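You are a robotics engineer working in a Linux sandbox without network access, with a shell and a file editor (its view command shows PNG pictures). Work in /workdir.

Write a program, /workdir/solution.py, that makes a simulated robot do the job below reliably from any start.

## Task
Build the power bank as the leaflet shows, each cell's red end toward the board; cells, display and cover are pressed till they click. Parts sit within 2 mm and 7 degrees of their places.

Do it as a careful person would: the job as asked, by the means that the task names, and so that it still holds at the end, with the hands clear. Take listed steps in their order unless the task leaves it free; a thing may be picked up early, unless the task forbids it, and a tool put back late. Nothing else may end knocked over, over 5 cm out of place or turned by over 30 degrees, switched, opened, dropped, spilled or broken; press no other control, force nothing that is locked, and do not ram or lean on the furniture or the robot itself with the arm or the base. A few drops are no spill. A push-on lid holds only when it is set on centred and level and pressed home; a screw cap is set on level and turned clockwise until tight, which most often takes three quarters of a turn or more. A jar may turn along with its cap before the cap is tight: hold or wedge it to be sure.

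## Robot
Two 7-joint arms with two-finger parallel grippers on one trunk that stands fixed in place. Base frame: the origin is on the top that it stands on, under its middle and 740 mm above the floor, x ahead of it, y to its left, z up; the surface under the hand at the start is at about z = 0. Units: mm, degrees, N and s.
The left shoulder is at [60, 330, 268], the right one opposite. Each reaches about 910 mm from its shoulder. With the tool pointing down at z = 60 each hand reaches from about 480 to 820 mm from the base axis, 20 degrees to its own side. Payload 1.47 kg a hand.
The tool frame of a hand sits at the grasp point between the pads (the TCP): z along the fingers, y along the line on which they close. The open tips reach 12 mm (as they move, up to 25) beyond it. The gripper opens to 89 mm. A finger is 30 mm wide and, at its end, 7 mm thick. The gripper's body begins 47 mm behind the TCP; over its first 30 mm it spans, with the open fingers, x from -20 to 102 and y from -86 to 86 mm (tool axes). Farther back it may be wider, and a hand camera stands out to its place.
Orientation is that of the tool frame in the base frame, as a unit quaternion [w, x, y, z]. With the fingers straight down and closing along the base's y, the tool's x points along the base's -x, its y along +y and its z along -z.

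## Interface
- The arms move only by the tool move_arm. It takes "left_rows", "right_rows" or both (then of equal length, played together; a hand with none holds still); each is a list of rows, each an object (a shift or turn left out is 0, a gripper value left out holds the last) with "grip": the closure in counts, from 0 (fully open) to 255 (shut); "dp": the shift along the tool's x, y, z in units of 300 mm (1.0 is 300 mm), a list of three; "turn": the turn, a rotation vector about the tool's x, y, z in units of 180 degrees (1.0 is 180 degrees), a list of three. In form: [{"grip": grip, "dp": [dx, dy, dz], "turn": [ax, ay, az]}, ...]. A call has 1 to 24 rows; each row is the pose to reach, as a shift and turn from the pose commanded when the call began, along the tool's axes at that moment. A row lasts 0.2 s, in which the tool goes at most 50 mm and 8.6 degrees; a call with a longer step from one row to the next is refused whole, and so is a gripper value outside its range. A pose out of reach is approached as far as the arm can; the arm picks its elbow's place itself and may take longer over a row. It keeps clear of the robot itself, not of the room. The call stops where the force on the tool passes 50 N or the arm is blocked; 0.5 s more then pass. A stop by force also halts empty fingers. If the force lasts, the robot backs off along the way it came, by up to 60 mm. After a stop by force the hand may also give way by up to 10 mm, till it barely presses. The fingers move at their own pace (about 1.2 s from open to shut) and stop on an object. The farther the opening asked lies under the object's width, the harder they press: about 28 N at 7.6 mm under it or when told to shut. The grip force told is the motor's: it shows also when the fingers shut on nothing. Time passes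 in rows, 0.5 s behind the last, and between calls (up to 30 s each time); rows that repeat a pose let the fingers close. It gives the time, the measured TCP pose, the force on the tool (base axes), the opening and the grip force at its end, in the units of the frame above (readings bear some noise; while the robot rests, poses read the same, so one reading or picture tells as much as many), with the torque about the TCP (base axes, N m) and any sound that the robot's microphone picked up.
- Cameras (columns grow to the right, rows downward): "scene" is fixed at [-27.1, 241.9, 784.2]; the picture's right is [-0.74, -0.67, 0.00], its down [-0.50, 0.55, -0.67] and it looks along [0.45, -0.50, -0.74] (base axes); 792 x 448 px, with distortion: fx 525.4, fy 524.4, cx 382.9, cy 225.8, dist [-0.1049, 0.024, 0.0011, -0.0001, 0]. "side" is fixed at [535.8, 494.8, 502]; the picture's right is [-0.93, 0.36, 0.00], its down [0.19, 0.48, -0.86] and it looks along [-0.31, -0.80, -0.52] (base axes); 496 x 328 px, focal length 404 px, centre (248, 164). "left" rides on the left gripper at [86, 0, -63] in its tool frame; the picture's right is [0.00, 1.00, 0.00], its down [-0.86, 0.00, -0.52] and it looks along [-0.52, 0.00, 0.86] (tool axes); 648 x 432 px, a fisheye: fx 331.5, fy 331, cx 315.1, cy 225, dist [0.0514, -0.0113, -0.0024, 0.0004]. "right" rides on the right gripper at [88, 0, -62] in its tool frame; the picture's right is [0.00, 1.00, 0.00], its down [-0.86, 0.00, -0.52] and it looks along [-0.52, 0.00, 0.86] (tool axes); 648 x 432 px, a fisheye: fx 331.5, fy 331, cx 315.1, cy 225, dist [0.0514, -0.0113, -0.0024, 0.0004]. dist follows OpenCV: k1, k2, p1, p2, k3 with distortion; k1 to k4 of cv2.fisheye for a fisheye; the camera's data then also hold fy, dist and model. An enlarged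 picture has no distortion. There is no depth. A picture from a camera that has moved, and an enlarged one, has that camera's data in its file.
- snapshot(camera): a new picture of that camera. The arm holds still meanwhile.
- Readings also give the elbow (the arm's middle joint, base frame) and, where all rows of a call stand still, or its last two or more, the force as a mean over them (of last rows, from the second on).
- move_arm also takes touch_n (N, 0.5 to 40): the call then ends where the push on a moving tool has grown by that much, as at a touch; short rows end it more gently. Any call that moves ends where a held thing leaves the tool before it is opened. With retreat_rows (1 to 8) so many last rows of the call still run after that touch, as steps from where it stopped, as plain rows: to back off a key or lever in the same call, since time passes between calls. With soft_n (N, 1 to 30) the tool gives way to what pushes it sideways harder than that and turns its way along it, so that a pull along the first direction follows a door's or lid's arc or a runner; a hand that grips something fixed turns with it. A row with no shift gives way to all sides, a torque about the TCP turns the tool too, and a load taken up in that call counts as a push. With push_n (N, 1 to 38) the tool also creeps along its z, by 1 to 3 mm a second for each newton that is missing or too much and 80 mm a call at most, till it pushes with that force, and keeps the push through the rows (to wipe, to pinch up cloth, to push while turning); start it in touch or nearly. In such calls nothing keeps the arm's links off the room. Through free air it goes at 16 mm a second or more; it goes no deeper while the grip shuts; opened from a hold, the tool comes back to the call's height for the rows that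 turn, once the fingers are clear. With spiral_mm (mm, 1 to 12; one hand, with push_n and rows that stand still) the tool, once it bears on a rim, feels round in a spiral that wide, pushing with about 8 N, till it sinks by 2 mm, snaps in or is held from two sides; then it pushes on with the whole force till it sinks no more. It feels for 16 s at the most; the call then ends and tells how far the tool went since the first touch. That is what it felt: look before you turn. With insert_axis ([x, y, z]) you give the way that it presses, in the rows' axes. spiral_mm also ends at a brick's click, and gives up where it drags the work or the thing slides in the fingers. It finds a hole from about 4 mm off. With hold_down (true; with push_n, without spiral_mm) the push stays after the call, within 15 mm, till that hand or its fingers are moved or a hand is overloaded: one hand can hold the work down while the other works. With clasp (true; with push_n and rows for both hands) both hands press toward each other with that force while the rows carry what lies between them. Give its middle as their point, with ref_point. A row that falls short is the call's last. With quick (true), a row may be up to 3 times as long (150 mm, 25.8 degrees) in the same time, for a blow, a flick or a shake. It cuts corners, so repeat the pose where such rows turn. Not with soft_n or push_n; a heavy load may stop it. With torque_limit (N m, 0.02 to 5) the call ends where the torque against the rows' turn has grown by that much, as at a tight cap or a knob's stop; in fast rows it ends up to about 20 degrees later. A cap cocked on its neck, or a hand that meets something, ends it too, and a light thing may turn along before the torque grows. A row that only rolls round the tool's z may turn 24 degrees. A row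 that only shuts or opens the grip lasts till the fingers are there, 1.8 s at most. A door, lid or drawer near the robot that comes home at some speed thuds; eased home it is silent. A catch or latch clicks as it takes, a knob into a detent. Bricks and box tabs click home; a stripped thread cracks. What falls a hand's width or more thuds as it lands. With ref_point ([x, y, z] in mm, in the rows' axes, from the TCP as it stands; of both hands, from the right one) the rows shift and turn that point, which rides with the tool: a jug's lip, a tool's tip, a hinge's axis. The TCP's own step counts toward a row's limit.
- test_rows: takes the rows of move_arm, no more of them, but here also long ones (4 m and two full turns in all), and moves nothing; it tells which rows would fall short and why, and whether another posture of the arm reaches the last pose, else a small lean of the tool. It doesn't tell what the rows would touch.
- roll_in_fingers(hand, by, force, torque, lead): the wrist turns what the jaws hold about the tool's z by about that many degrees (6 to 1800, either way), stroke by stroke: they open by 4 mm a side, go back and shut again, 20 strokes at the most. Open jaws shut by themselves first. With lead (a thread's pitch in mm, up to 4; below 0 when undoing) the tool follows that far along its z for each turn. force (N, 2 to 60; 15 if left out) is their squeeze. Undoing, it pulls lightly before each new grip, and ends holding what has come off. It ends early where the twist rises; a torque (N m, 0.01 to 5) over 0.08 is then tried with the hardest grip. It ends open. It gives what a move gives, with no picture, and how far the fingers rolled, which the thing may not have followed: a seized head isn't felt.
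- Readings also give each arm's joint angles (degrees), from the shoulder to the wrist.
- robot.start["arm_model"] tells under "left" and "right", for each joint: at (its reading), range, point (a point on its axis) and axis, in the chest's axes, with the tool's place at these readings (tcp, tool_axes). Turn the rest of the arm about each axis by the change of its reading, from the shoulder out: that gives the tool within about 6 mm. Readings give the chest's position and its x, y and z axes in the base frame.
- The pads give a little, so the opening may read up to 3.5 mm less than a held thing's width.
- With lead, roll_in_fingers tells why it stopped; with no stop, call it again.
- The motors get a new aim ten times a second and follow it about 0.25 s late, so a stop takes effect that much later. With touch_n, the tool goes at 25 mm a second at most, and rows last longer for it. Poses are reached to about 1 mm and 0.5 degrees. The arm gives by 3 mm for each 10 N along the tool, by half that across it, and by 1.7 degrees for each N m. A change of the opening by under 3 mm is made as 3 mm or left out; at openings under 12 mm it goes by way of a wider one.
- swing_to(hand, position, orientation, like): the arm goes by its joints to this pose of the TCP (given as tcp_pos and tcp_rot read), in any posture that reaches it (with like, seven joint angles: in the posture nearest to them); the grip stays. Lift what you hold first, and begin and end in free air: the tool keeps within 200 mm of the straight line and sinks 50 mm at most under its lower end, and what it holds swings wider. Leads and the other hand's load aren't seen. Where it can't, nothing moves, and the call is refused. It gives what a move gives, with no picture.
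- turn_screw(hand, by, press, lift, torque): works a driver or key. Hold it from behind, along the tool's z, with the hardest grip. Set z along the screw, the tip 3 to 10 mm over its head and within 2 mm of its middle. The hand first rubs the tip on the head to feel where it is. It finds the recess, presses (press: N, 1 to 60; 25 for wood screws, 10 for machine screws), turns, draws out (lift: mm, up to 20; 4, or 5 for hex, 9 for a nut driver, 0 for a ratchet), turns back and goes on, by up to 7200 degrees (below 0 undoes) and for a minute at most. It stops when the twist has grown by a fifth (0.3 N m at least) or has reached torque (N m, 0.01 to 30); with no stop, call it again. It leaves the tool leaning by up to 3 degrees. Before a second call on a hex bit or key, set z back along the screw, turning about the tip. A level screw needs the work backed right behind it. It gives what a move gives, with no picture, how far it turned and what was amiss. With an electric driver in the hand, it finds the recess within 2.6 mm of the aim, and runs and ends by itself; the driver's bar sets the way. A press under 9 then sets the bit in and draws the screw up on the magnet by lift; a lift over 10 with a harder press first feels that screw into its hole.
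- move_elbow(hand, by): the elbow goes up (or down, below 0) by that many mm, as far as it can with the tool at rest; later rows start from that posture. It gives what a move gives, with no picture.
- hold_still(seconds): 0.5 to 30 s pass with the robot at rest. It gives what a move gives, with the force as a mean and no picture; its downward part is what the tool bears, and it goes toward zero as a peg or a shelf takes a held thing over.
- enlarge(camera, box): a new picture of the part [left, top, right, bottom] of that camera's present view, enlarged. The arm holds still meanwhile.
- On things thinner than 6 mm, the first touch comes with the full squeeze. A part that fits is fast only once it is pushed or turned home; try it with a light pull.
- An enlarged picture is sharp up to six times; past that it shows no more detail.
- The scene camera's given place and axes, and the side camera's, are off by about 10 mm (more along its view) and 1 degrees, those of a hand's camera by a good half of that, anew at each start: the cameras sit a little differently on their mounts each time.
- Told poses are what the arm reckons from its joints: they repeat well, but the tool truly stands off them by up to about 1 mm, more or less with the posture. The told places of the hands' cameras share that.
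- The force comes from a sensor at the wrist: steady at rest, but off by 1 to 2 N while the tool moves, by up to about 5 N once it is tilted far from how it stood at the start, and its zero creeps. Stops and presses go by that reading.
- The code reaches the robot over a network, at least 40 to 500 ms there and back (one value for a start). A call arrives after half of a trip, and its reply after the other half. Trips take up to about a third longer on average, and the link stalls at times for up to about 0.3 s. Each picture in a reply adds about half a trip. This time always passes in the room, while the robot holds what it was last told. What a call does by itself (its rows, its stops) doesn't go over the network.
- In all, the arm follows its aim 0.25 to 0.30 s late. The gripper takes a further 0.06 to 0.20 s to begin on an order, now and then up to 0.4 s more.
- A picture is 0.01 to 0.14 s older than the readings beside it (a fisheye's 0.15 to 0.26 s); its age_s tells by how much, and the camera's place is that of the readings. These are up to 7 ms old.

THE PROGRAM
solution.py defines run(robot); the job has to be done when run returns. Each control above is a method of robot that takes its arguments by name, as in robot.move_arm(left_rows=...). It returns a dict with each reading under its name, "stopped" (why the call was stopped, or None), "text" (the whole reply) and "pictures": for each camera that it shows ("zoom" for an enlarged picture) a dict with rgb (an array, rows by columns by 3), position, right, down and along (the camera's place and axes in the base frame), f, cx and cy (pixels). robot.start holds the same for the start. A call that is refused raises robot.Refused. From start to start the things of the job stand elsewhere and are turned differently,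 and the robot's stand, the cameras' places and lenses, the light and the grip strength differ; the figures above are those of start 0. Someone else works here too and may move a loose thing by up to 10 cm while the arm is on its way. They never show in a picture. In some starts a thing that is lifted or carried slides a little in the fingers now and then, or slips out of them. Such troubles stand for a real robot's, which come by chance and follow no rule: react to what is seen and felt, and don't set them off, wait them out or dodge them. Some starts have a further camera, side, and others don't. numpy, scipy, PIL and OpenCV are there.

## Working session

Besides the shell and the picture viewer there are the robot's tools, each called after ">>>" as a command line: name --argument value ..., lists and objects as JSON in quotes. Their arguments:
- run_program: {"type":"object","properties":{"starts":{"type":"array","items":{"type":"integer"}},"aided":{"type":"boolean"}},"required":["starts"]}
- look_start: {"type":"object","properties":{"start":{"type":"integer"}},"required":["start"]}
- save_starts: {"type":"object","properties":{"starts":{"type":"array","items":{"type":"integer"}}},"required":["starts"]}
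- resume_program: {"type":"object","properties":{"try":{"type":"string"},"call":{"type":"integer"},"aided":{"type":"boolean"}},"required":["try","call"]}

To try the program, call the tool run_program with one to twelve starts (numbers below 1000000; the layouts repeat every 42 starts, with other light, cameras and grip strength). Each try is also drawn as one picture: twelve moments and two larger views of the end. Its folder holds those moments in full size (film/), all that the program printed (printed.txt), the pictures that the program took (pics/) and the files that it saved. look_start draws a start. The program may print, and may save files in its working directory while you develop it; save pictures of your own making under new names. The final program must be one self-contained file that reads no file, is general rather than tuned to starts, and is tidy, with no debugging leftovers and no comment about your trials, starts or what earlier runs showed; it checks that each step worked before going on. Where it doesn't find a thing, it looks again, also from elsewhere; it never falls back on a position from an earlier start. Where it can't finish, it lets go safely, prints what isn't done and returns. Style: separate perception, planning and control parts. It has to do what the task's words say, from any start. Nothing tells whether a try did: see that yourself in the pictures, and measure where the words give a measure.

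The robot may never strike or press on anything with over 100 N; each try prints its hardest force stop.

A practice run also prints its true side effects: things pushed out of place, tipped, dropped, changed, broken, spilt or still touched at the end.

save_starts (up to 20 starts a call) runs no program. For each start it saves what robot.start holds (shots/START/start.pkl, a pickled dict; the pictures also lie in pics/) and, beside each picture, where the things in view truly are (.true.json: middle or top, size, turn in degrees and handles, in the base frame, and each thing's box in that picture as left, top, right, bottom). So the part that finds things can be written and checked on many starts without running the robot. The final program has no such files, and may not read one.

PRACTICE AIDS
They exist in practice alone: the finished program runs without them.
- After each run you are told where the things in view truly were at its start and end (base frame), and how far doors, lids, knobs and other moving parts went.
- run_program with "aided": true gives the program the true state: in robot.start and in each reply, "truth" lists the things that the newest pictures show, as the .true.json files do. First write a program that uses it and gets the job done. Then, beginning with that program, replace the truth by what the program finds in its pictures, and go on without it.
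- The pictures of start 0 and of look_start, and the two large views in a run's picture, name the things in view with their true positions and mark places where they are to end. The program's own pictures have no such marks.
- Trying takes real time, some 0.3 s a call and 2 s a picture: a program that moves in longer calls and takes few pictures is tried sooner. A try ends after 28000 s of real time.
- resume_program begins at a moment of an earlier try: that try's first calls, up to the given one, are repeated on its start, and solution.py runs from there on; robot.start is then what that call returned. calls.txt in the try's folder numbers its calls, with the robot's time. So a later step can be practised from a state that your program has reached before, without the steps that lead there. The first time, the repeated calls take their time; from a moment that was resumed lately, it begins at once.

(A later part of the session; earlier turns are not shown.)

```bash
cd /workdir && cat build.sh && wc -l src/*.py && cat ed.py && cat src/a_head.py src/b_parts.py
```

```text
cat src/[a-i]_*.py > tmp/core.py; cat src/[a-z]_*.py > tmp/full.py
if [ "$1" = final ]; then cp tmp/full.py solution.py; else cat tmp/full.py ${1:-dev.py} > solution.py; fi
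python3 -m py_compile solution.py
   122 src/a_head.py
   420 src/b_parts.py
   297 src/d_fit.py
   119 src/e_find.py
    64 src/f_arm.py
   310 src/g_plan.py
   207 src/h_grips.py
   253 src/i_hand.py
   515 src/j_task.py
  2307 total
import glob
def sub(old,new,files=None):
    """replace a unique piece of text in whichever source file has it"""
    hits=[(f,open(f).read()) for f in (files or sorted(glob.glob('/workdir/src/*.py'))+['/workdir/dev.py'])]
    hits=[(f,s) for f,s in hits if old in s]
    assert len(hits)==1 and hits[0][1].count(old)==1,('no unique match',[(f,s.count(old)) for f,s in hits],old[:80])
    f,s=hits[0]; open(f,'w').write(s.replace(old,new))
def block(begin,end,new):
    """replace from 'begin' up to (not including) 'end' (None: to the end of the file)"""
    hits=[(f,open(f).read()) for f in sorted(glob.glob('/workdir/src/*.py'))]
    hits=[(f,s) for f,s in hits if begin in s]
    assert len(hits)==1 and hits[0][1].count(begin)==1,('no unique match',begin)
    f,s=hits[0]; a=s.index(begin); b=len(s) if end is None else s.index(end,a+1); open(f,'w').write(s[:a]+new+s[b:])
"""Build the power bank: board, display, four cells and cover go into the case.

The parts of this file, in order:
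  geometry     rigid transforms
  parts        shapes of the things, each in its own frame
  perception   finding things by colour, fitting their edges, calibrating a hand camera
  planning     arm kinematics, clearances, choice of grips and postures
  control      moves of one hand, with the checks that go with them
  task         the leaflet's steps, each one checked

Lengths are in mm, angles in degrees. A pose is a 4 x 4 matrix. A part's frame lies in the
middle of its underside (a cell's: in its middle); in the finished power bank all frames are
parallel, with x pointing away from the board's end.
"""
import itertools
from contextlib import contextmanager
from dataclasses import dataclass

import cv2
import numpy as np
from scipy import ndimage
from scipy.optimize import least_squares
from scipy.spatial.transform import Rotation


# ======================================================================== geometry

def rot(axis, degrees):
    return Rotation.from_euler(axis, degrees, degrees=True).as_matrix()


def rotvec(vector):
    return Rotation.from_rotvec(vector, degrees=True).as_matrix()


def turn_of(matrix):
    return Rotation.from_matrix(matrix).as_rotvec(degrees=True)


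def pose(position=(0, 0, 0), rotation=np.eye(3)):
    result = np.eye(4)
    result[:3, :3], result[:3, 3] = rotation, position
    return result


def flat_pose(x, y, z, yaw):
    return pose((x, y, z), rot('z', yaw))


def inverse(p):
    return pose(-p[:3, :3].T @ p[:3, 3], p[:3, :3].T)


def apply(p, points):
    return np.asarray(points, float) @ p[:3, :3].T + p[:3, 3]


def shifted(p, shift):
    return pose(p[:3, 3] + shift, p[:3, :3])


def raised(p, height):
    return shifted(p, (0, 0, height))


def nudged(p, step):
    """The pose moved by a shift and a turn, both along its own axes."""
    return p @ pose(step[:3], rotvec(step[3:6]))


def difference(a, b):
    """The shift and turn, along a's axes, that lead from a to b."""
    d = inverse(a) @ b
    return np.r_[d[:3, 3], turn_of(d[:3, :3])]


def distance(a, b):
    return float(np.linalg.norm(a[:3, 3] - b[:3, 3]))


def angle_between(a, b):
    return float(np.linalg.norm(difference(a, b)[3:]))


def near(a, b, limit):
    """Whether two poses differ by less than so many mm and so many degrees."""
    return distance(a, b) < limit and angle_between(a, b) < limit


def yaw_of(p):
    return float(np.degrees(np.arctan2(p[1, 0], p[0, 0])))


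def tilt_of(p):
    return float(np.degrees(np.arccos(np.clip(p[2, 2], -1, 1))))


def wrap(degrees):
    return (degrees + 180) % 360 - 180


def unit(v):
    v = np.asarray(v, float)
    return v / np.maximum(np.linalg.norm(v, axis=-1, keepdims=True), 1e-12)


def corners(low, high):
    return np.array(list(itertools.product(*zip(low, high))), float)


def box_distance(points, frame, low, high):
    """Signed distance of points from a box given in a frame."""
    local = apply(inverse(frame), points)
    out = np.maximum(np.asarray(low) - local, local - np.asarray(high))
    return np.linalg.norm(np.maximum(out, 0), axis=-1) + np.minimum(out.max(axis=-1), 0)


def segment_distance(points, a, b):
    a, b = np.asarray(a, float), np.asarray(b, float)
    share = np.clip((points - a) @ (b - a) / max((b - a) @ (b - a), 1e-9), 0, 1)
    return np.linalg.norm(points - a - share[..., None] * (b - a), axis=-1)


# ======================================================================== parts

BENCH = ((0, -500), (680, 180))    # corners of the area in which the parts may lie

# Mixes of red, green, blue and tealness that are higher on the inner side of an edge than on the outer side.
DARK = (-0.33, -0.34, -0.33, 0.0)
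BLACK = (-0.33, -0.34, -0.33, -2.0)
WHITE = (0.0, 0.5, 0.5, 0.0)
NOT_WHITE = (0.0, -0.5, -0.5, 0.0)
PALE = (0.0, 0.0, 1.0, 0.0)
RED = (1.0, -1.0, 0.0, 0.0)
WARM = (1.0, 0.0, 0.0, 0.0)
TEAL = (-1.0, 1.0, 0.0, 0.0)
MAGENTA = (0.5, -1.0, 0.5, 0.0)
RED_NOT_PURPLE = (0.7, 0.0, -0.7, 0.0)
GREEN = (-0.3, 0.7, -0.9, 0.0)
BLUE = (-1.0, 0.0, 1.0, 0.0)
ANY = (0.0, 0.0, 0.0, 0.0)    # for an edge whose outer side may be lighter or darker


@dataclass
class Edges:
    """Points on a thing's edges, with the way along, the way out and the colour inside."""
    points: np.ndarray
    along: np.ndarray
    out: np.ndarray
    colour: np.ndarray

    def __getitem__(self, keep):
        return Edges(self.points[keep], self.along[keep], self.out[keep], self.colour[keep])

    def __len__(self):
        return len(self.points)

    @staticmethod
    def join(pieces):
        return Edges(*(np.concatenate([getattr(piece, name) for piece in pieces])
                       for name in ('points', 'along', 'out', 'colour')))

    def moved(self, place):
        return Edges(apply(place, self.points), self.along @ place[:3, :3].T, self.out @ place[:3, :3].T, self.colour)

    def facing(self, eye):
        return np.sum((eye - self.points) * self.out, axis=1) > 0


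def line(a, b, out, colour, gap=1.0, margin=0.5):
    a, b = np.asarray(a, float), np.asarray(b, float)
    length = np.linalg.norm(b - a)
    count = max(2, int((length - 2 * margin) / gap + 1.437))
    share = np.linspace(margin, length - margin, count)[:, None] / length
    return Edges(a + share * (b - a), *(np.tile(np.asarray(v, float), (count, 1))
                                        for v in (unit(b - a), out, colour)))


def mirrored(lines):
    """Lines, each as (from, to, way out, colour), and their mirror images across y."""
    return Edges.join([line(*(np.multiply(v, (1, sign, 1)) for v in (a, b, out)), colour, 0.6, 0.3)
                       for a, b, out, colour in lines for sign in (1, -1)])


def rectangle(xs, ys, z, colour, gap=1.0, margin=0.5, sides='xXyY'):
    """Edges of a level rectangle; x and y name its low sides, X and Y its high ones."""
    (x0, x1), (y0, y1) = sorted(xs), sorted(ys)
    ends = {'x': ((x0, y0), (x0, y1), (-1, 0, 0)), 'X': ((x1, y0), (x1, y1), (1, 0, 0)),
            'y': ((x0, y0), (x1, y0), (0, -1, 0)), 'Y': ((x0, y1), (x1, y1), (0, 1, 0))}
    return Edges.join([line((*ends[s][0], z), (*ends[s][1], z), ends[s][2], colour, gap, margin)
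                       for s in sides])


def silhouette(xs, ys, zs, colour, eye, gap=1.0, margin=0.5, sides='xXyY'):
    """Outline of an upright box: the top of the walls turned away, the foot of the others."""
    foot, top = (rectangle(xs, ys, z, colour, gap, margin, sides) for z in zs)
    return Edges.join([foot[foot.facing(eye)], top[~top.facing(eye)]])


def ring(x, radius, angles, axial, radial, colour):
    """An arc round the x axis whose way out is axial or radial."""
    c, s, ones = np.cos(angles), np.sin(angles), np.ones(len(angles))
    return Edges(np.c_[x * ones, radius * c, radius * s], np.c_[0 * c, -s, c],
                 np.c_[axial * ones, radial * c, radial * s], np.tile(colour, (len(angles), 1)))


def patch(tint, xs, ys, z, counts=(3, 3)):
    """A level grid of points that show one tint ('!' before it: any other)."""
    return tint, np.array([(x, y, z) for x in np.linspace(*xs, counts[0]) for y in np.linspace(*ys, counts[1])])


@dataclass
class Hold:
    """A way to take a part: across its y (turn 0) or its x (turn 90), the finger tips down to a level.

    The hand may be offset along the part, rolled and skewed against it, and pitched by up to so much."""
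    turn: float
    width: float
    levels: tuple
    offsets: tuple
    rolls: tuple = (0,)
    skews: tuple = (0,)
    pitch: float = 30
    cost: float = 0.0


class Shape:
    """A kind of thing: its box, its edges as seen from an eye, and the walls that hide them."""
    name, low, high, walls, holds = '', (0, 0, 0), (0, 0, 0), (), ()
    patches = ()    # how it looks from afar; the first patch is the one that is sought first
    ground = ()     # patches of what lies round it at its usual place
    level = 1.5     # about how high its frame is when it lies on the bench
    spread = (6, 6, 4, 1.5, 1.5, 10)    # how far off a guess of its pose may be, along and about each axis
    settled = (6, 6, 4, 0.01, 0.01, 10)    # the same if it lies flat
    tolerance = 0.25    # how far an edge in a picture may be from its place
    evidence = 0.6      # the share of its edges that must be there for it to count as seen
    twin = None     # a pose, in its own frame, in which it looks much the same
    yaws = (-180, 180)
    rolls = (0,)    # turns about its x that make no difference to it
    proud = 0.0     # how far over its seat it rests before the click
    drop = 1.5      # how far over that it may be let go
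    presses = ()    # the forces with which it is pressed home, one after the other
    play = (1.6, 1.6, 3.0, 7, 7, 5)    # how far off its seat it may rest, along and about each axis
    fallen = ()     # its shapes when it has fallen on another face; from afar they all look like the first
    tips = ()       # of such a shape: turns about its y from which it tips onto a face nearer to the upright

    def edges(self, eye):
        raise NotImplementedError

    def gap(self, points):
        return box_distance(points, np.eye(4), self.low, self.high)

    def outline(self):
        return corners(self.low, self.high)

    def solids(self):
        """Boxes that hide what is behind the thing."""
        return [(self.low, self.high)]

    def has_colours(self, sample, eye):
        """Whether its colours rule out a mix-up that its edges allow; sample(points) gives the colours in view."""
        return True

    def tipped(self):
        """The poses from which it tips onto the spot where it lay."""
        turned = [pose(rotation=rot('y', angle)) for angle in self.tips]
        pivots = [min(apply(place, self.outline()), key=lambda corner: corner[2]) for place in turned]
        return [shifted(place, (-np.sign(angle) * self.high[0] - x, 0, self.drop - z))
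                for angle, place, (x, _, z) in zip(self.tips, turned, pivots)]

    @property
    def middle(self):
        return (np.array(self.low) + self.high) / 2


class Case(Shape):
    name, low, high = 'case', (-88.8, -23.5, 0), (88.8, 23.5, 13)
    settled = (3, 3, 0.4, 0.2, 0.2, 3)
    RIM, DIVIDER, FLOOR = 9.8, 11.9, 2.0
    BAYS, LANES = (-20.8, 50.0), (-11.05, 11.05)
    BOARD_SEAT = pose((-71.55, 0, 7.0))
    COVER_SEAT = pose((0, 0, RIM))
    WALLS = ([((-89, 21.4, 0), (89, 23.3, 9.4)), ((-89, -23.3, 0), (89, -21.4, 9.4)), ((-86, -20, 0), (-84.5, 20, 9))]
             + [((x - 2.6, -20, 0), (x + 2.6, 20, 11.5)) for x in (-56.3, 14.6, 85.4)]
             + [((x + dx - 3.3, -1.8, 0), (x + dx + 3.3, 1.8, 11)) for x in BAYS for dx in (-23.9, 23.9)])
    holds = (Hold(0, 47, (2.5,), (0, 15, -15, 30, -30, 50, -50, 68, -68)),)
    patches = (patch('teal', (14, 15), (-12, 12), 9, (1, 3)), patch('vivid', (-50, 80), (-14, 14), 8, (8, 3)),
               patch('red', (-49, -43), (-11, 11), 7, (2, 2)), patch('red', (22, 28), (-11, 11), 7, (2, 2)),
               patch('teal', (85, 86), (-14, 14), 8, (1, 4)), patch('!teal', (-80, 80), (-30, 30), 6, (8, 2)),
               patch('!teal', (-95, 95), (-15, 15), 6, (2, 3)))

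    def __init__(self, content=()):
        """The content, each part's shape with its place, hides some edges; the cells bring their own."""
        self.cells = [(shape, place) for shape, place in content if isinstance(shape, Cell)]
        taken = [tuple(place[:2, 3]) for _, place in self.cells]
        self.marks = [piece for spot in itertools.product(self.BAYS, self.LANES) if spot not in taken
                      for piece in self._marks(*spot)]
        self.tolerance = 0.4 if self.cells else Shape.tolerance
        self.walls = self.WALLS + [(place[:3, 3] + low, place[:3, 3] + high)
                                   for shape, place in content for low, high in shape.solids()]

    def _marks(self, x, y):
        yield rectangle((x - 30, x - 17.95), (y - 7, y + 7), self.FLOOR, RED, 1.5, 1.5)
        yield rectangle((x + 20.8, x + 28.9), (y - 0.9, y + 0.9), self.FLOOR, WARM, 1.5, 0.6)
        x, y = x - 24.15, y + 0.8
        for sign, tip in ((-1, 'xy'), (1, 'XY')):
            yield rectangle((x + sign * 0.9, x + sign * 4.2), (y - 0.9, y + 0.9), self.FLOOR, WHITE, 1, 0.6,
                            'yY' + tip[0])
            yield rectangle((x - 0.9, x + 0.9), (y + sign * 0.9, y + sign * 4.2), self.FLOOR, WHITE, 1, 0.6,
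                            'xX' + tip[1])

    def edges(self, eye):
        outer = Edges.join([silhouette((-88.8, 88.8), (-23.5, 23.5), (1.0, self.RIM), TEAL, eye, gap, 7.5, sides)
                            for gap, sides in ((2, 'yY'), (0.8, 'xX'))])
        inner = rectangle((-86.9, 86.9), (-21.6, 21.6), self.RIM, DARK, 2, 6, 'xyY')
        pieces = [*self.marks, outer, inner[~inner.facing(eye)]]
        for shape, place in self.cells:
            cell = shape.edges(apply(inverse(place), eye)).moved(place)
            # Of a cell's long edges, only an outer and upper one stands out well.
            sharp = (cell.out[:, 1] * place[1, 3] > 0) & (cell.out[:, 2] > 0)
            pieces.append(cell[sharp | (np.abs(cell.along[:, 0]) < 0.9)])
        return Edges.join(pieces)

    def gap(self, points):
        solids = [((-88.8, -23.5, 0), (88.8, 23.5, self.RIM)), ((-88.8, -4, 0), (-86, 4, 13)),
                  ((9, -23.5, 0), (20, 23.5, 13)), ((82.8, -23.5, 0), (88.8, 23.5, 13)),
                  ((-58.4, -21, 0), (-53.7, 21, self.DIVIDER))]
        return np.min([box_distance(points, np.eye(4), *solid) for solid in solids], axis=0)

    def solids(self):
        return self.walls

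    @classmethod
    def cell_seat(cls, bay, lane):
        return pose((cls.BAYS[bay], cls.LANES[lane], cls.FLOOR + Cell.RADIUS))


class BoardUpsideDown(Shape):
    """A plain green plate."""
    name, low, high = 'board', (-12.5, -18, 0), (12.5, 18, 7.2)
    holds, tips, drop, yaws = (Hold(0, 36, (2.2,), (0, 9.5, -9.5), pitch=60),), (103, -103), 4.5, (-90, 90)
    spread, evidence = (6, 6, 4, 5, 5, 10), 0.7
    patches = (patch('green', (-9, 9), (-15, 15), 7, (3, 5)), patch('!green', (-17, 17), (-12, 12), 7, (2, 3)),
               patch('!green', (-8, 8), (-23, 23), 7, (3, 2)))

    def edges(self, eye):
        return silhouette((-12.5, 12.5), (-18, 18), (5.7, 7.2), GREEN, eye)

    def has_colours(self, sample, eye):
        r, g, b = sample(self.patches[0][1])[:, :3].T
        return np.sum(g > 1.2 * np.maximum(r, b)) > 9


class Board(Shape):
    name, low, high = 'board', (-12.5, -18, 0), (12.5, 18, 7)
    fallen = (BoardUpsideDown(),)
    DISPLAY_SEAT = pose((4.8, 0, 4.9))
    GLARE = 1.4    # against the dark inside of the case its shells look larger, and so nearer by this much
    holds, drop, level = (Hold(0, 36, (2.6,), (-4, 0)), Hold(90, 24.7, (2.6,), (0, 6, -6), cost=23)), 4.0, 7.0
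    twin, play = flat_pose(-15.7, 0, 0, 180), (1.5, 1.5, 2.0, 5, 5, 5)
    patches = (patch('light', (-9.5, -6), (7, 14), 7, (2, 3)), patch('light', (-9.5, -6), (-14, -7), 7, (2, 3)),
               patch('dark', (1, 10), (-15, 15), 6, (3, 5)), patch('!light', (-9, -6), (0, 0), 5, (3, 1)))
    ground = (patch('!light', (-17, -17), (-14, 14), 3, (1, 5)), patch('!light', (-8, -8), (-22, 22), 3, (1, 2)),
              patch('!dark', (18, 18), (-14, 14), 0, (1, 4)))

    def has_colours(self, sample, eye):
        """The USB shells are much lighter than what lies behind them."""
        shells, frame = (sample(patch('', xs, (-15, 15), 7, (2, 4))[1])[:, :3] for xs in ((-9.5, -6), (1, 10)))
        return min(len(shells), len(frame)) > 3 and np.median(shells) > 1.4 * np.median(frame)

    def edges(self, eye):
        """The two USB shells, the black blocks and frame behind them, and the foot of the green board."""
        lines = [((-11.5, 3.26, 6.8), (-4, 3.26, 6.8), (0, -1, 0), WARM)]
        outer = mirrored([((-11.5, 17.6, 6.8), (-4, 17.6, 6.8), (0, 1, 0), WARM),
                          ((-1, 17.8, 6.8), (11.5, 17.8, 6.8), (0, 1, 0), BLACK)])
        if eye[0] < 0:
            lines += [((-3.45, 4, 6.8), (-3.45, 17, 6.8), (1, 0, 0), WARM),
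                      ((11.9, 14.8, 6.65), (11.9, 17.4, 6.65), (1, 0, 0), BLACK),
                      ((11.9, 0, 6.7), (11.9, 13, 6.7), (1, 0, 0), BLACK),
                      ((-12.5, 0, 0), (-12.5, 17.5, 0), (-1, 0, 0), GREEN)]
        else:
            lines += [((-3.45, 4, 7.3), (-3.45, 17, 7.3), (1, 0, 0), WARM),
                      ((-12.2, 4, 7.15), (-12.2, 17, 7.15), (-1, 0, 0), WARM),
                      ((12.3, 0, 0), (12.3, 17.5, 0), (1, 0, 0), GREEN)]
        if eye[0] < -12.5 - 0.3 * eye[2]:
            lines += [((-12.5, 5.5, 4.1), (-12.5, 15.7, 4.1), (0, 0, -1), BLUE),
                      ((-12.5, 16.7, 2.2), (-12.5, 16.7, 6), (0, 1, 0), DARK)]
        return Edges.join([mirrored(lines), outer[~outer.facing(eye)]])


class DisplayOnFace(Shape):
    """A plain white block."""
    name, low, high = 'display', (-6, -12, 0), (6, 12, 8)
    holds, tips, yaws = (Hold(0, 24, (2.2, 3.0), (0, 2, -2), pitch=60),), (74, -74, 68, -68), (-90, 90)
    spread, evidence = (6, 6, 4, 5, 5, 10), 0.7
    patches = (patch('white', (-2, 2), (-4, 4), 9, (2, 3)), patch('white', (-2.5, 2.5), (-9.5, 9.5), 9, (3, 2)),
               patch('!white', (-8.5, 8.5), (-10, 10), 9, (2, 6)), patch('!white', (-4, 4), (-16, 16), 9, (3, 2)))

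    def edges(self, eye):
        (x, y, z), top = self.high, self.high[2] - 0.2
        ridges = rectangle((0.2 - x, x - 0.2), (0.2 - y, y - 0.2), top, WHITE, 0.8, 0.8)
        steep = np.sum(unit(eye - ridges.points) * ridges.out, axis=1) > 0.2
        return Edges.join([ridges[steep], silhouette((-x, x), (-y, y), (0.2, z - 0.2), ANY, eye, 0.8, 0.8)])

    def has_colours(self, sample, eye):
        x, y, z = self.high
        top = sample(patch('', (2 - x, x - 2), (2 - y, y - 2), z, (3, 9))[1])[:, :3]
        return len(top) > 9 and top.min() > 0.6 * top.max()


class DisplayOnSide(DisplayOnFace):
    low, high, holds = (-4, -12, 0), (4, 12, 12), (Hold(0, 24, (4.0,), (0,), pitch=60),)

    def __init__(self, side):
        """Its face is toward +x (side 1) or -x (side -1)."""
        self.side, self.tips = side, (-66 * side, -56 * side)

    def edges(self, eye):
        face = rectangle((-4.92, 4.92), (-10.9, 10.9), 3.95, NOT_WHITE, 0.6)
        shown = [face.moved(pose((0, 0, 6), rot('y', 90 * self.side)))] * int(self.side * unit(eye)[0] > 0.25)
        return Edges.join([super().edges(eye), *shown])

    def has_colours(self, sample, eye):
        """The red mark shows on the side in view only if that is the face."""
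        r, g = sample([(4 * np.sign(eye[0]), y, z) for y in (-9, 9) for z in (4, 6, 8)])[:, :2].T
        marked = np.any(r - g > 0.14 * (r + g))
        return super().has_colours(sample, eye) and marked == (self.side * eye[0] > 0)


class Display(Shape):
    name, low, high = 'display', (-6, -12, 0), (6, 12, 8)
    fallen = (DisplayOnFace(), DisplayOnSide(-1), DisplayOnSide(1))
    holds, proud, level = (Hold(0, 24, (3.0,), (0,)), Hold(90, 12, (3.0,), (0,), cost=10)), 1.2, 7.0
    drop, presses = 3.0, (14, 22, 30)
    patches = (patch('red', (-2.5, 2.5), (9, 9), 8, (3, 1)), patch('dark', (-2.5, 2.5), (-8, 3), 8, (2, 4)),
               patch('!red', (-4, 4), (15, 18), 6, (3, 2)), patch('!red', (-9, 9), (6, 12), 6, (2, 2)))
    ground = (patch('!dark', (-7, 7), (-9, 5), 6, (2, 4)), patch('!dark', (-3, 3), (-13, -13), 6, (3, 1)))

    def edges(self, eye):
        return Edges.join([rectangle((-5, 5), (6.9, 10.95), 7.95, RED, 0.5),
                           rectangle((-4.92, 4.92), (-10.9, 6.95), 7.95, DARK, 0.6, 0.5, 'xXy'),
                           silhouette((-6.03, 6.03), (-12, 12), (0.6, 7.65), ANY, eye, 0.8, 0.8)])


class Cell(Shape):
    name, low, high = 'cell', (-32.5, -9.2, -9.2), (32.5, 9.2, 9.2)
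    RADIUS = 9.2
    holds = (Hold(0, 18.4, (-4.5, -3.0), (0, 8, -8, 16, -16, 23, -23), (0, 8, -8, 15, -15), pitch=50),
             Hold(90, 65, (-4.5,), (0, 5, -5, 9, -9, 12, -12, 14, -14), skews=(0, 12, -12), pitch=50, cost=18),
             Hold(0, 18.4, (-4.5,), (0, 12, -12, 22, -22), skews=(15, -15, 30, -30, 42, -42), pitch=50))
    rolls, proud, drop, level = (0, 8, -8, 15, -15), 7.3, 7.0, 10.5
    spread, play, presses = (6, 6, 4, 0.01, 4, 10), (3.5, 3.5, 3.6, 180, 7, 6), (15, 23, 32)
    patches = (patch('red', (-29, -25), (-4, 4), 5, (2, 3)), patch('purple', (-17, 0), (-5, 5), 4),
               patch('purple', (8, 27), (-5, 5), 4), patch('!purple', (-12, 28), (-14, 14), 0, (5, 2)))

    def gap(self, points):
        return np.maximum(np.abs(points[..., 0]) - 32.5, np.hypot(points[..., 1], points[..., 2]) - self.RADIUS)

    def solids(self):
        return [((-31.4, -y, -z), (31.4, y, z)) for y, z in ((8.55, 2.5), (6.3, 6.3), (2.5, 8.55))]

    def has_colours(self, sample, eye):
        """The end toward -x is the red one."""
        ends = {sign: sample([(sign * x, y, 5) for x in (25, 27, 29) for y in (-3, 0, 3)]) for sign in (-1, 1)}
        return all(sign * np.median(colours @ RED_NOT_PURPLE) < 0 for sign, colours in ends.items() if len(colours))

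    def edges(self, eye):
        bearing = np.arctan2(eye[2], eye[1])
        half = np.arccos(min(1.0, self.RADIUS / max(np.hypot(eye[1], eye[2]), 1e-6)))
        arc = bearing + np.radians(np.linspace(-65, 65, 25))
        pieces = [ring(-22.0, 9.1, arc, 1, 0, RED_NOT_PURPLE)]
        for sign, rim, pole, colour in ((-1, (-31.6, 8.85), (-32.05, 4.5), RED),
                                        (1, (32.2, 8.55), (32.5, 6.45), MAGENTA)):
            out = np.array([0, np.cos(bearing + sign * half), np.sin(bearing + sign * half)])
            pieces.append(line(9.05 * out + (-27, 0, 0), 9.05 * out + (31, 0, 0), out, MAGENTA, 1.2))
            if sign * eye[0] > 34:
                pieces.append(ring(*rim, arc + np.pi, 0, 1, MAGENTA))
            else:
                pieces.append(ring(*rim, arc, sign, 0, MAGENTA))
            if sign * eye[0] > 32 + 0.5 * np.hypot(eye[1], eye[2]):
                pieces.append(ring(*pole, np.radians(np.arange(0, 360, 10)), 0, -1, colour))
        return Edges.join(pieces)


class Cover(Shape):
    name, low, high = 'cover', (-88.8, -23.5, 0), (88.8, 23.5, 13)
    holds, proud = (Hold(0, 47, (3.5, 4.5), (0, 15, -15, 30, -30, 50, -50, 68, -68), (0, 5, -5)),), 1.3
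    play, presses = (1.8, 1.8, 3.0, 4, 2, 1.5), (24, 32, 40)
    patches = (patch('dark', (-70, -64), (-4, 4), 13, (2, 2)), patch('dark', (-73.5, -60), (-11.5, 11.5), 13, (3, 4)),
               patch('light', (-82, -52), (-13, 13), 13, (2, 4)), patch('light', (-74, -60), (-19, 19), 13, (3, 2)),
               patch('light', (-45, 80), (-16, 16), 13, (8, 3)))

    def edges(self, eye):
        return Edges.join([rectangle((-76.85, -56.85), (-14.95, 14.95), 13, DARK, 0.7, 3)]
                          + [silhouette((-88.8, 88.8), (-23.45, 23.45), (-0.2, 11.65), PALE, eye, gap, 7.5, sides)
                             for gap, sides in ((2, 'yY'), (0.8, 'xX'))])


class Leaflet(Shape):
    """It leans on a stand; its x runs along its foot, its y away from the reader."""
    name, low, high = 'leaflet', (-210, -96.5, 0), (210, 96.5, 265)
    FOOT, UP, OUT = np.array([0, -96.5, 0]), unit((0, 193, 265)), unit((0, -265, 193))
    SHEET = pose(FOOT, np.c_[(1, 0, 0), UP, OUT])
    level, yaws = 0.0, (-112, -68)

    def __init__(self):
        drawn = (patch('purple', (-166, -138), (60, 76), 0), patch('teal', (-160, -128), (36, 44), 0),
                 patch('!vivid', (-165, -125), (90, 100), 0), patch('dark', (-89, -87), (72, 76), 0, (1, 2)),
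                 patch('dark', (14, 17), (78, 82), 0, (1, 2)), patch('dark', (116, 118), (62, 68), 0, (1, 2)),
                 patch('teal', (-48, -8), (153, 178), 0), patch('teal', (68, 98), (150, 172), 0),
                 patch('purple', (150, 182), (191, 209), 0))
        self.patches = tuple((tint, apply(self.SHEET, points)) for tint, points in drawn)

    def gap(self, points):
        return np.maximum(super().gap(points), (points - self.FOOT) @ self.OUT)


@dataclass(eq=False)
class Thing:
    shape: Shape
    pose: np.ndarray

    def gap(self, points):
        return self.shape.gap(apply(inverse(self.pose), points))

    def outline(self):
        return apply(self.pose, self.shape.outline())

    @property
    def middle(self):
        return apply(self.pose, self.shape.middle)

    @property
    def top(self):
        return float(self.outline()[:, 2].max())


CASE, BOARD, DISPLAY, CELL, COVER, LEAFLET = Case(), Board(), Display(), Cell(), Cover(), Leaflet()

# The leaflet's steps: each part with its seat in the case.
STEPS = ((BOARD, Case.BOARD_SEAT), (DISPLAY, Case.BOARD_SEAT @ Board.DISPLAY_SEAT),
         *((CELL, Case.cell_seat(bay, lane)) for bay in (0, 1) for lane in (0, 1)), (COVER, Case.COVER_SEAT))
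```

```bash
cd /workdir && cat src/d_fit.py src/e_find.py
```

```text
# ======================================================================== perception

class Camera:
    """What is known about one camera: how far it truly sits off its told place."""

    def __init__(self):
        self.error, self.calibrated = np.zeros(6), False


class View:
    """One picture with its lens and the place it was taken from."""

    def __init__(self, picture, camera):
        self.rgb = np.asarray(picture['rgb'])
        self.camera = camera
        axes = np.stack([picture[name] for name in ('right', 'down', 'along')], axis=1)
        self.told = pose(picture['position'], Rotation.from_matrix(axes).as_matrix())
        self.focal = np.array([picture['f'], picture.get('fy', picture['f'])], float)
        self.centre = np.array([picture['cx'], picture['cy']], float)
        self.model, self.dist = picture.get('model'), picture.get('dist')
        self.size = np.array(self.rgb.shape[1::-1])
        self.blockers = []
        self._smooth = {}

    @property
    def pose(self):
        return nudged(self.told, self.camera.error)

    def project(self, points, camera_pose=None):
        """Pixels of points; those behind the camera land far outside the picture."""
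        local = apply(inverse(self.pose if camera_pose is None else camera_pose), points)
        radius = np.maximum(np.hypot(local[..., 0], local[..., 1]), 1e-9)
        theta = np.arctan2(radius, local[..., 2])
        if self.model == 'fisheye':
            bent = theta * (1 + sum(k * theta ** (2 * i + 2) for i, k in enumerate(self.dist)))
            bent = np.where(theta < 1.4, bent, 9.0)
        else:
            bent = np.tan(np.minimum(theta, 1.4))
            if self.model == 'radial':
                bent = np.where(bent < 1.2, bent * (1 + self.dist[0] * bent ** 2 + self.dist[1] * bent ** 4), 9.0)
        return local[..., :2] * (bent / radius)[..., None] * self.focal + self.centre

    def inside(self, pixels, margin=0):
        return np.all((pixels >= margin) & (pixels <= self.size - 1 - margin), axis=-1)

    def pixels_per_mm(self, point):
        return self.focal[0] / np.linalg.norm(np.asarray(point) - self.told[:3, 3])

    def smooth(self, sigma):
        sigma = round(float(sigma), 1)
        if sigma not in self._smooth:
            self._smooth[sigma] = cv2.GaussianBlur(self.rgb.astype(np.float32), (0, 0), sigma)
        return self._smooth[sigma]

    def sample(self, pixels, sigma=0.6):
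        """Red, green, blue and tealness at pixels."""
        flat = np.clip(pixels, -9, 3000).astype(np.float32).reshape(len(pixels), -1, 2)
        r, g, b = cv2.split(cv2.remap(self.smooth(sigma), flat[..., 0], flat[..., 1], cv2.INTER_LINEAR,
                                      borderMode=cv2.BORDER_REPLICATE))
        return np.stack([r, g, b, 100 * (g - r) / (g + r + 20)], axis=-1).reshape(*pixels.shape[:-1], 4)

    def hidden(self, points, boxes=()):
        """Which points lie behind the fingers or behind one of the (frame, low, high) boxes."""
        result = np.zeros(points.shape[:-1], bool)
        eye = self.pose[:3, 3]
        for frame, low, high in [*self.blockers, *boxes]:
            to_box = inverse(frame)
            start, way = apply(to_box, eye), (points - eye) @ to_box[:3, :3].T
            way = np.where(np.abs(way) < 1e-9, 1e-9, way)
            a, b = (np.asarray(low) - start) / way, (np.asarray(high) - start) / way
            enter, leave = np.minimum(a, b).max(axis=-1), np.maximum(a, b).min(axis=-1)
            result |= (enter < leave) & (enter < 1) & (leave > 0)
        return result


def visible_edges(view, shape, place):
    """The edges of a shape that a view can show, their pixels and the outward normals there."""
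    edges = shape.edges(apply(inverse(place), view.pose[:3, 3]))
    points = apply(place, edges.points)
    keep = view.inside(view.project(points), 5) & ~view.hidden(points, [(place, *b) for b in shape.walls])
    edges = edges[keep]
    pixels, ahead, outside = (view.project(apply(place, edges.points + step))
                              for step in (0, 0.2 * edges.along, 0.2 * edges.out))
    normals = unit(ahead - pixels)[:, ::-1] * (1, -1)
    normals *= np.sign(np.sum(normals * (outside - pixels), axis=1))[:, None]
    return edges, pixels, normals


@dataclass
class Matches:
    """Model points paired with the picture's edges; 'asked' counts the unpaired ones too."""
    view: View
    points: np.ndarray
    pixels: np.ndarray
    normals: np.ndarray
    weights: np.ndarray
    asked: int

    def gaps(self, place, camera_pose=None):
        seen = self.view.project(apply(place, self.points), camera_pose)
        return np.sum((seen - self.pixels) * self.normals, axis=1)


def contrast(steps, colours):
    """How well steps of colour, from the outer side of edges to the inner side, suit their mixes."""
    return np.where(colours.any(axis=-1), np.sum(steps * colours, axis=-1),
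                    0.5 * np.linalg.norm(steps[..., :3], axis=-1))


def match_edges(view, shape, place, reach):
    """Seek each visible edge across its length, up to 'reach' mm from where it is expected."""
    edges, pixels, normals = visible_edges(view, shape, place)
    if not len(edges):
        return Matches(view, edges.points, pixels, normals, np.zeros(0), 0)
    span = max(2.5, reach * view.pixels_per_mm(place[:3, 3]))
    offsets = np.arange(-np.ceil(span) - 3, np.ceil(span) + 3.1, 0.5)
    tangents = normals[:, ::-1] * (1, -1)
    grid = (pixels[:, None, None] + offsets[None, :, None, None] * normals[:, None, None]
            + np.array([-1.5, 0, 1.5])[None, None, :, None] * tangents[:, None, None])
    slopes = ndimage.gaussian_filter1d(view.sample(grid).mean(axis=2), 1.6, axis=1, order=1, mode='nearest')
    drop = contrast(-5 * slopes, edges.colour[:, None])
    peak = (drop >= np.roll(drop, 1, 1)) & (drop > np.roll(drop, -1, 1)) & (np.abs(offsets) <= span)
    merit = np.where(peak, np.maximum(drop, 0) * np.exp(-(offsets / span) ** 2), 0)
    rows, best = np.arange(len(edges)), np.clip(merit.argmax(axis=1), 1, len(offsets) - 2)
    before, top, after = (drop[rows, best + k] for k in (-1, 0, 1))
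    where = offsets[best] + 0.25 * (before - after) / np.minimum(before - 2 * top + after, -1e-6)
    found = (merit[rows, best] > 0) & (top > 5)
    return Matches(view, edges.points[found], (pixels + where[:, None] * normals)[found],
                   normals[found], np.sqrt(np.minimum(top[found] / 25, 1)), len(edges))


@dataclass
class Fit:
    """A fitted pose; 'quality' is the share of the visible edges that lie where they should."""
    pose: np.ndarray
    quality: float
    count: int

    def good(self, quality=0.6, count=40):
        return self.quality >= quality and self.count >= count


def search(view, shape, start, span, turn, step, axis):
    """The pose near 'start' with the best edges: turned about one of its axes, shifted along the others."""
    edges, _, normals = visible_edges(view, shape, start)
    if len(edges) < 12:
        return start
    every = slice(None, None, 1 + len(edges) // 160)
    edges, normals = edges[every], normals[every]
    across = np.delete(np.eye(3), axis, axis=0)
    turn_step = np.degrees(step / np.abs(edges.points @ across.T).max())
    offsets, angles = (np.arange(-int(np.ceil(limit / size)), int(np.ceil(limit / size)) + 1) * size
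                       for limit, size in ((span, step), (turn, turn_step)))
    shifts = np.array(list(itertools.product(offsets, offsets))) @ across
    width = max(1.0, 0.7 * step * view.pixels_per_mm(start[:3, 3]))
    best = (-np.inf, start)
    for angle in angles:
        rotation = rot('xyz'[axis], angle)
        pixels = view.project(apply(start, shifts[:, None] + edges.points @ rotation.T))
        inner, outer = (view.sample(pixels + side * width * normals, 0.6 * width) for side in (-1, 1))
        score = np.maximum(np.tanh(contrast(inner - outer, edges.colour) / 20), -0.3).mean(axis=1)
        score -= 0.03 * (np.sum(shifts ** 2, axis=1) / max(span, step) ** 2 + (angle / max(turn, turn_step)) ** 2)
        if score.max() > best[0]:
            best = (score.max(), start @ pose(shifts[score.argmax()], rotation))
    return best[1]


def edge_system(matches, place, reach, move):
    """Weighted gaps (mm) of matched edges and their slopes; move(step) gives part and camera pose."""
    scale = matches.view.pixels_per_mm(place[:3, 3])
    gaps = matches.gaps(*move(np.zeros(6))) / scale
    slopes = np.stack([(matches.gaps(*move(1e-3 * e)) / scale - gaps) / 1e-3 for e in np.eye(6)], axis=1)
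    weights = matches.weights / np.sqrt(1 + (gaps / max(0.3 * reach, 0.5 / scale)) ** 2)
    weights = weights * np.sqrt(30 / max(len(gaps), 30)) / max(0.06, 0.3 / scale)
    return gaps * weights, slopes * weights[:, None]


def refine(view, shape, start, spread, reaches=(1.6, 1.0, 0.6, 0.4)):
    """Fit a pose to the edges; 'spread' tells how far it may lie from 'start' along and about each axis."""
    place, stiffness = start, 1 / np.asarray(spread, float)
    for reach in reaches:
        matches = match_edges(view, shape, place, reach)
        if len(matches.points) < 10:
            return Fit(place, 0.0, matches.asked)
        for _ in range(3):
            gaps, slopes = edge_system(matches, place, reach, lambda step: (nudged(place, step), None))
            step = np.linalg.lstsq(np.vstack([slopes, np.diag(stiffness)]),
                                   -np.r_[gaps, stiffness * difference(start, place)], rcond=None)[0]
            place = nudged(place, step)
    matches = match_edges(view, shape, place, 1.6 * shape.tolerance)
    tolerance = shape.tolerance * max(3.6, view.pixels_per_mm(place[:3, 3]))
    return Fit(place, np.sum(np.abs(matches.gaps(place)) < tolerance) / max(matches.asked, 1), matches.asked)


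def locate(view, shape, guess, span, turn, spread, axis=2):
    """Search within 'span' mm and 'turn' degrees of a guess, then fit."""
    if view is None:
        return Fit(guess, 0.0, 0)
    start = guess
    if span > 5:
        start = search(view, shape, start, span, turn, 2.0, axis)
        span, turn = 2.0, min(turn, np.degrees(2.0 / max(shape.high[:2])))
    if span:
        start = search(view, shape, start, span, turn, 0.7, axis)
    return refine(view, shape, start, spread)


def plainest(view, shape, groups):
    """Try groups of searches, the plainest first, until one gives a good fit. A later fit must be clearly better."""
    best = Fit(groups[0][0][0], -1.0, 0)
    for group in groups:
        for trial in group:
            fit = locate(view, shape, *trial)
            if fit.quality > best.quality + 0.05 and fit.count > best.count / 2:
                best = fit
            if best.good(0.95):
                break
        if best.good(0.75):
            break
    return best


def tilted(shape, place, axis, angle):
    """A pose turned about one of its axes through the middle of the thing."""
    return place @ pose(shape.middle, rot(axis, angle)) @ pose(-shape.middle)


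def grounded(view, shape, place, height):
    """A pose shifted along the line of sight until the thing's lowest corner is at a height."""
    ray = place[:3, 3] - view.pose[:3, 3]
    return shifted(place, ray * (height - apply(place, shape.outline())[:, 2].min()) / ray[2])


def fit_propped(view, shape, fit):
    """Tilt a poor fit step by step, in case the thing lies with one side up on another."""
    steps = [(axis, sign * min(18, np.degrees(4.5 / half))) for sign in (1, -1)
             for axis, half, spread in zip('xy', shape.high[1::-1], shape.spread[3:]) if spread > 1]
    spread, best = np.multiply(shape.spread, (1, 1, 1, 3, 3, 1)), fit
    for _ in range(3):
        trial = plainest(view, shape, [[(grounded(view, shape, tilted(shape, best.pose, *step), 2), 4, 6, spread)
                                        for step in steps]])
        if trial.good(max(0.75, fit.quality + 0.1), fit.count / 2):
            return trial
        if trial.quality < best.quality + 0.03:
            break
        best = trial
    return fit


def fit_lying(view, shape, guess, span, turn):
    """Fit a thing that lies flat and near the guess, or else tilted, farther off, turned round or propped up."""
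    flat = guess if tilt_of(guess) < 3 else flat_pose(*guess[:3, 3], yaw_of(guess))
    starts = [(flat, guess, span, turn), (flat, guess, 12, 15)]
    if shape.twin is not None:
        starts.append((flat @ shape.twin, flat @ shape.twin, 8, 12))
    fit = plainest(view, shape, [[(settled, *reach, shape.settled), (free, *reach, shape.spread)]
                                 for settled, free, *reach in starts])
    if isinstance(shape, Case):
        return fit
    if fit.good(0.25) and not fit.good(0.75):
        fit = fit_propped(view, shape, fit)
    if fit.good() and apply(fit.pose, shape.outline())[:, 2].min() < -1:
        fit.pose = grounded(view, shape, fit.pose, 0)
    return fit


def fit_roughly(view, shape, guess, span, turn):
    """Fit a thing through a camera whose place is not yet well known, least of all along its view."""
    nearer = unit(view.pose[:3, 3] - guess[:3, 3]) if view else np.zeros(3)
    return plainest(view, shape, [[(shifted(guess, depth * nearer), span, turn, (9, 9, 9, 3, 3, 9))]
                                  for depth in (0, 12, -12, 24, -24)])


def fit_held(view, shape, guess, axis):
    """Fit a part that has one of its axes across the fingers: it may have slid along them and turned about that."""
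    spread = np.array((3, 1, 2, 1.5, 5, 1.5) if axis else (1, 3, 2, 5, 1.5, 1.5))
    spread[3] = min(spread[3], shape.spread[3])
    turned = [tilted(shape, guess, 'xy'[axis], angle) for angle in (12, -12, 25, -25)]
    return plainest(view, shape, [[(guess, 0, 0, spread), (guess, 2, 3, spread, axis), (guess, 2, 1.5, spread)],
                                  [(start, 5, 7, spread, axis) for start in (guess, *turned)],
                                  [(guess, 10, 20, spread, axis)]])


def calibrate(camera, sightings):
    """Set a hand camera's error so that all (view, fitted pose) of one resting thing agree."""
    seen = [(view.told, inverse(view.pose) @ place) for view, place in sightings]

    def residuals(x):
        common = nudged(sightings[0][1], x[6:])
        gaps = [difference(common, nudged(told, x[:6]) @ relative) / (0.3, 0.3, 0.3, 0.15, 0.15, 0.08)
                for told, relative in seen]
        return np.r_[np.concatenate(gaps), x[:3] / 6, x[3:6] / 0.8]

    solution = least_squares(residuals, np.r_[camera.error, np.zeros(6)], loss='soft_l1', f_scale=1.5)
    camera.error = solution.x[:6]
    return nudged(sightings[0][1], solution.x[6:]), float(np.sqrt(np.mean(solution.fun[:-6] ** 2)))


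def bench_colour(view):
    """The colour of the bench and the other pale things in a picture."""
    pixels = view.smooth(1.0)[::4, ::4].reshape(-1, 3)
    paleness = pixels.min(axis=1)
    low, high = np.percentile(paleness, (70, 92))
    return np.maximum(np.median(pixels[(paleness >= low) & (paleness <= high)], axis=0), 1)


def tints(view, bench):
    """Maps, from 0 to 1, of how surely each pixel shows each tint."""
    def ramp(value, low, high):
        return np.clip((value - low) / (high - low), 0, 1)

    def over(a, b):
        return (a - b) / (a + b + 0.1)

    r, g, b = np.moveaxis(view.smooth(0.5) / bench, -1, 0)
    maps = {'red': ramp(over(r, np.maximum(g, b)), 0.06, 0.2),
            'purple': ramp(over(b, g), 0.08, 0.22) * ramp(over(r, g), -0.04, 0.04) * ramp(over(b, r), -0.05, 0.08),
            'teal': ramp(over(g, r), 0.06, 0.18) * ramp(over(b, g), 0.16, 0.1),
            'green': ramp(over(g, np.maximum(r, b)), 0.05, 0.11),
            'dark': ramp(np.maximum(np.maximum(r, g), b), 0.6, 0.38),
            'light': ramp(np.minimum(np.minimum(r, g), b), 0.45, 0.7)}
    maps['vivid'] = np.minimum(maps['red'] + maps['purple'] + maps['teal'], 1)
    # A small white thing is a little bluer than the bench, and lighter than what lies close round it.
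    r, _, b = np.moveaxis(view.smooth(1.2) / bench, -1, 0)
    around = ndimage.grey_opening(b, int(20 * view.focal[0] / view.pose[2, 3]))
    maps['white'] = maps['light'] * ramp(over(b, r), 0.008, 0.02) * ramp(over(b, around), 0.02, 0.045)
    return maps


class TintMap:
    """A view's tints laid out on a grid over the bench, as they would be at one height or another."""
    STEP = 2.0
    GRID = np.stack(np.mgrid[BENCH[0][0] - 100:BENCH[1][0] + 100:STEP, BENCH[0][1] - 100:BENCH[1][1] + 100:STEP], -1)

    def __init__(self, view, bench):
        self.view, self.maps, self.layers = view, tints(view, bench), {}

    def layer(self, tint, height):
        """A tint over the grid; where the view doesn't reach, it is neither there nor missing."""
        height = 4 * round(height / 4)
        if height not in self.layers:
            points = np.dstack([self.GRID, np.full(self.GRID.shape[:2], height)])
            pixels = self.view.project(points)
            seen = self.view.inside(pixels)
            seen[seen] = ~self.view.hidden(points[seen])
            columns, rows = np.moveaxis(np.where(seen[..., None], pixels + 0.5, 0).astype(int), -1, 0)
            self.layers[height] = seen, {name: values[rows, columns] for name, values in self.maps.items()}
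        seen, layers = self.layers[height]
        return np.where(seen, 1 - layers[tint[1:]] if tint[0] == '!' else layers[tint], 0.4)

    def propose(self, shape, allowed, count, strayed=False):
        """Rough poses at which the shape's patches show, the likeliest first, with their scores.

        allowed(points) tells which places are worth a thought. A thing that has strayed may lie on any ground."""
        anchor = shape.patches[0][1].mean(axis=0)
        patches = [(self.layer(tint, shape.level + points[:, 2].mean()), points - anchor)
                   for tint, points in shape.patches + shape.ground * (not strayed)]
        seeds = np.argwhere(patches[0][0] > 0.6)
        seeds = seeds[allowed(np.c_[self.GRID[tuple(seeds.T)], np.full(len(seeds), shape.level + anchor[2])])]
        reach = max(np.linalg.norm(points, axis=1).max() for _, points in patches)
        found = []
        for yaw in np.arange(*shape.yaws, min(10, np.degrees(1.7 * self.STEP / reach))):
            turn, cells, scores = rot('z', yaw), seeds, np.ones(len(seeds))
            for layer, points in patches:
                steps = np.round((points @ turn.T)[:, :2] / self.STEP).astype(int)
                shown = layer.take((cells @ (layer.shape[1], 1))[:, None] + steps @ (layer.shape[1], 1), mode='clip')
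                scores = scores * (0.15 + 0.85 * shown.mean(axis=1))
                cells, scores = cells[scores > 0.2], scores[scores > 0.2]
            found.append(np.c_[self.GRID[tuple(cells.T)] - (turn @ anchor)[:2], np.full(len(cells), yaw), scores])
        found, result = np.concatenate(found), []
        while len(found) and len(result) < count:
            x, y, yaw, score = found[found[:, 3].argmax()]
            result.append((flat_pose(x, y, shape.level, yaw), score))
            found = found[(np.linalg.norm(found[:, :2] - (x, y), axis=1) > max(12, 0.25 * reach))
                          | (np.abs(wrap(found[:, 2] - yaw)) > 45)]
        return result


class Ground:
    """Where the wide pictures have shown the bare bench, and where the dark mat."""

    def __init__(self):
        self.plain = np.zeros((2, *TintMap.GRID.shape[:2]), bool)

    def add(self, tint_map):
        self.plain |= [tint_map.layer('light', 0) > 0.7, tint_map.layer('dark', 0) > 0.45]

    def evenness(self, points):
        """The share of these points that lie on one of the two."""
        cells = np.round((points[:, :2] - TintMap.GRID[0, 0]) / TintMap.STEP).astype(int)
        return self.plain[:, cells[:, 0], cells[:, 1]].mean(axis=1).max() if len(points) else 1.0


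def apart(points, things):
    """Which points lie neither over nor under any of the things."""
    gaps = [thing.gap(np.c_[points[:, :2], np.full(len(points), thing.middle[2])]) for thing in things]
    return np.min([np.full(len(points), np.inf), *gaps], axis=0) > 2


def on_top(view, shape, guess, things):
    """A guess brought nearer along the line of sight, until it lies on the solid things and not within them."""
    solid, half = [thing for thing in things if thing.shape is not CASE], shape.middle[2] - shape.low[2]
    for place in (guess, *(grounded(view, shape, guess, height) for height in range(8, 25, 2))):
        if all(thing.gap(apply(place, shape.middle)) > half - 2 for thing in solid):
            return place
    return guess


def colours_agree(view, shape, place):
    def sample(points):
        points = apply(place, points)
        pixels = view.project(points)
        return view.sample(pixels, 1.0)[view.inside(pixels) & ~view.hidden(points)]

    return shape.has_colours(sample, apply(inverse(place), view.pose[:3, 3]))
```

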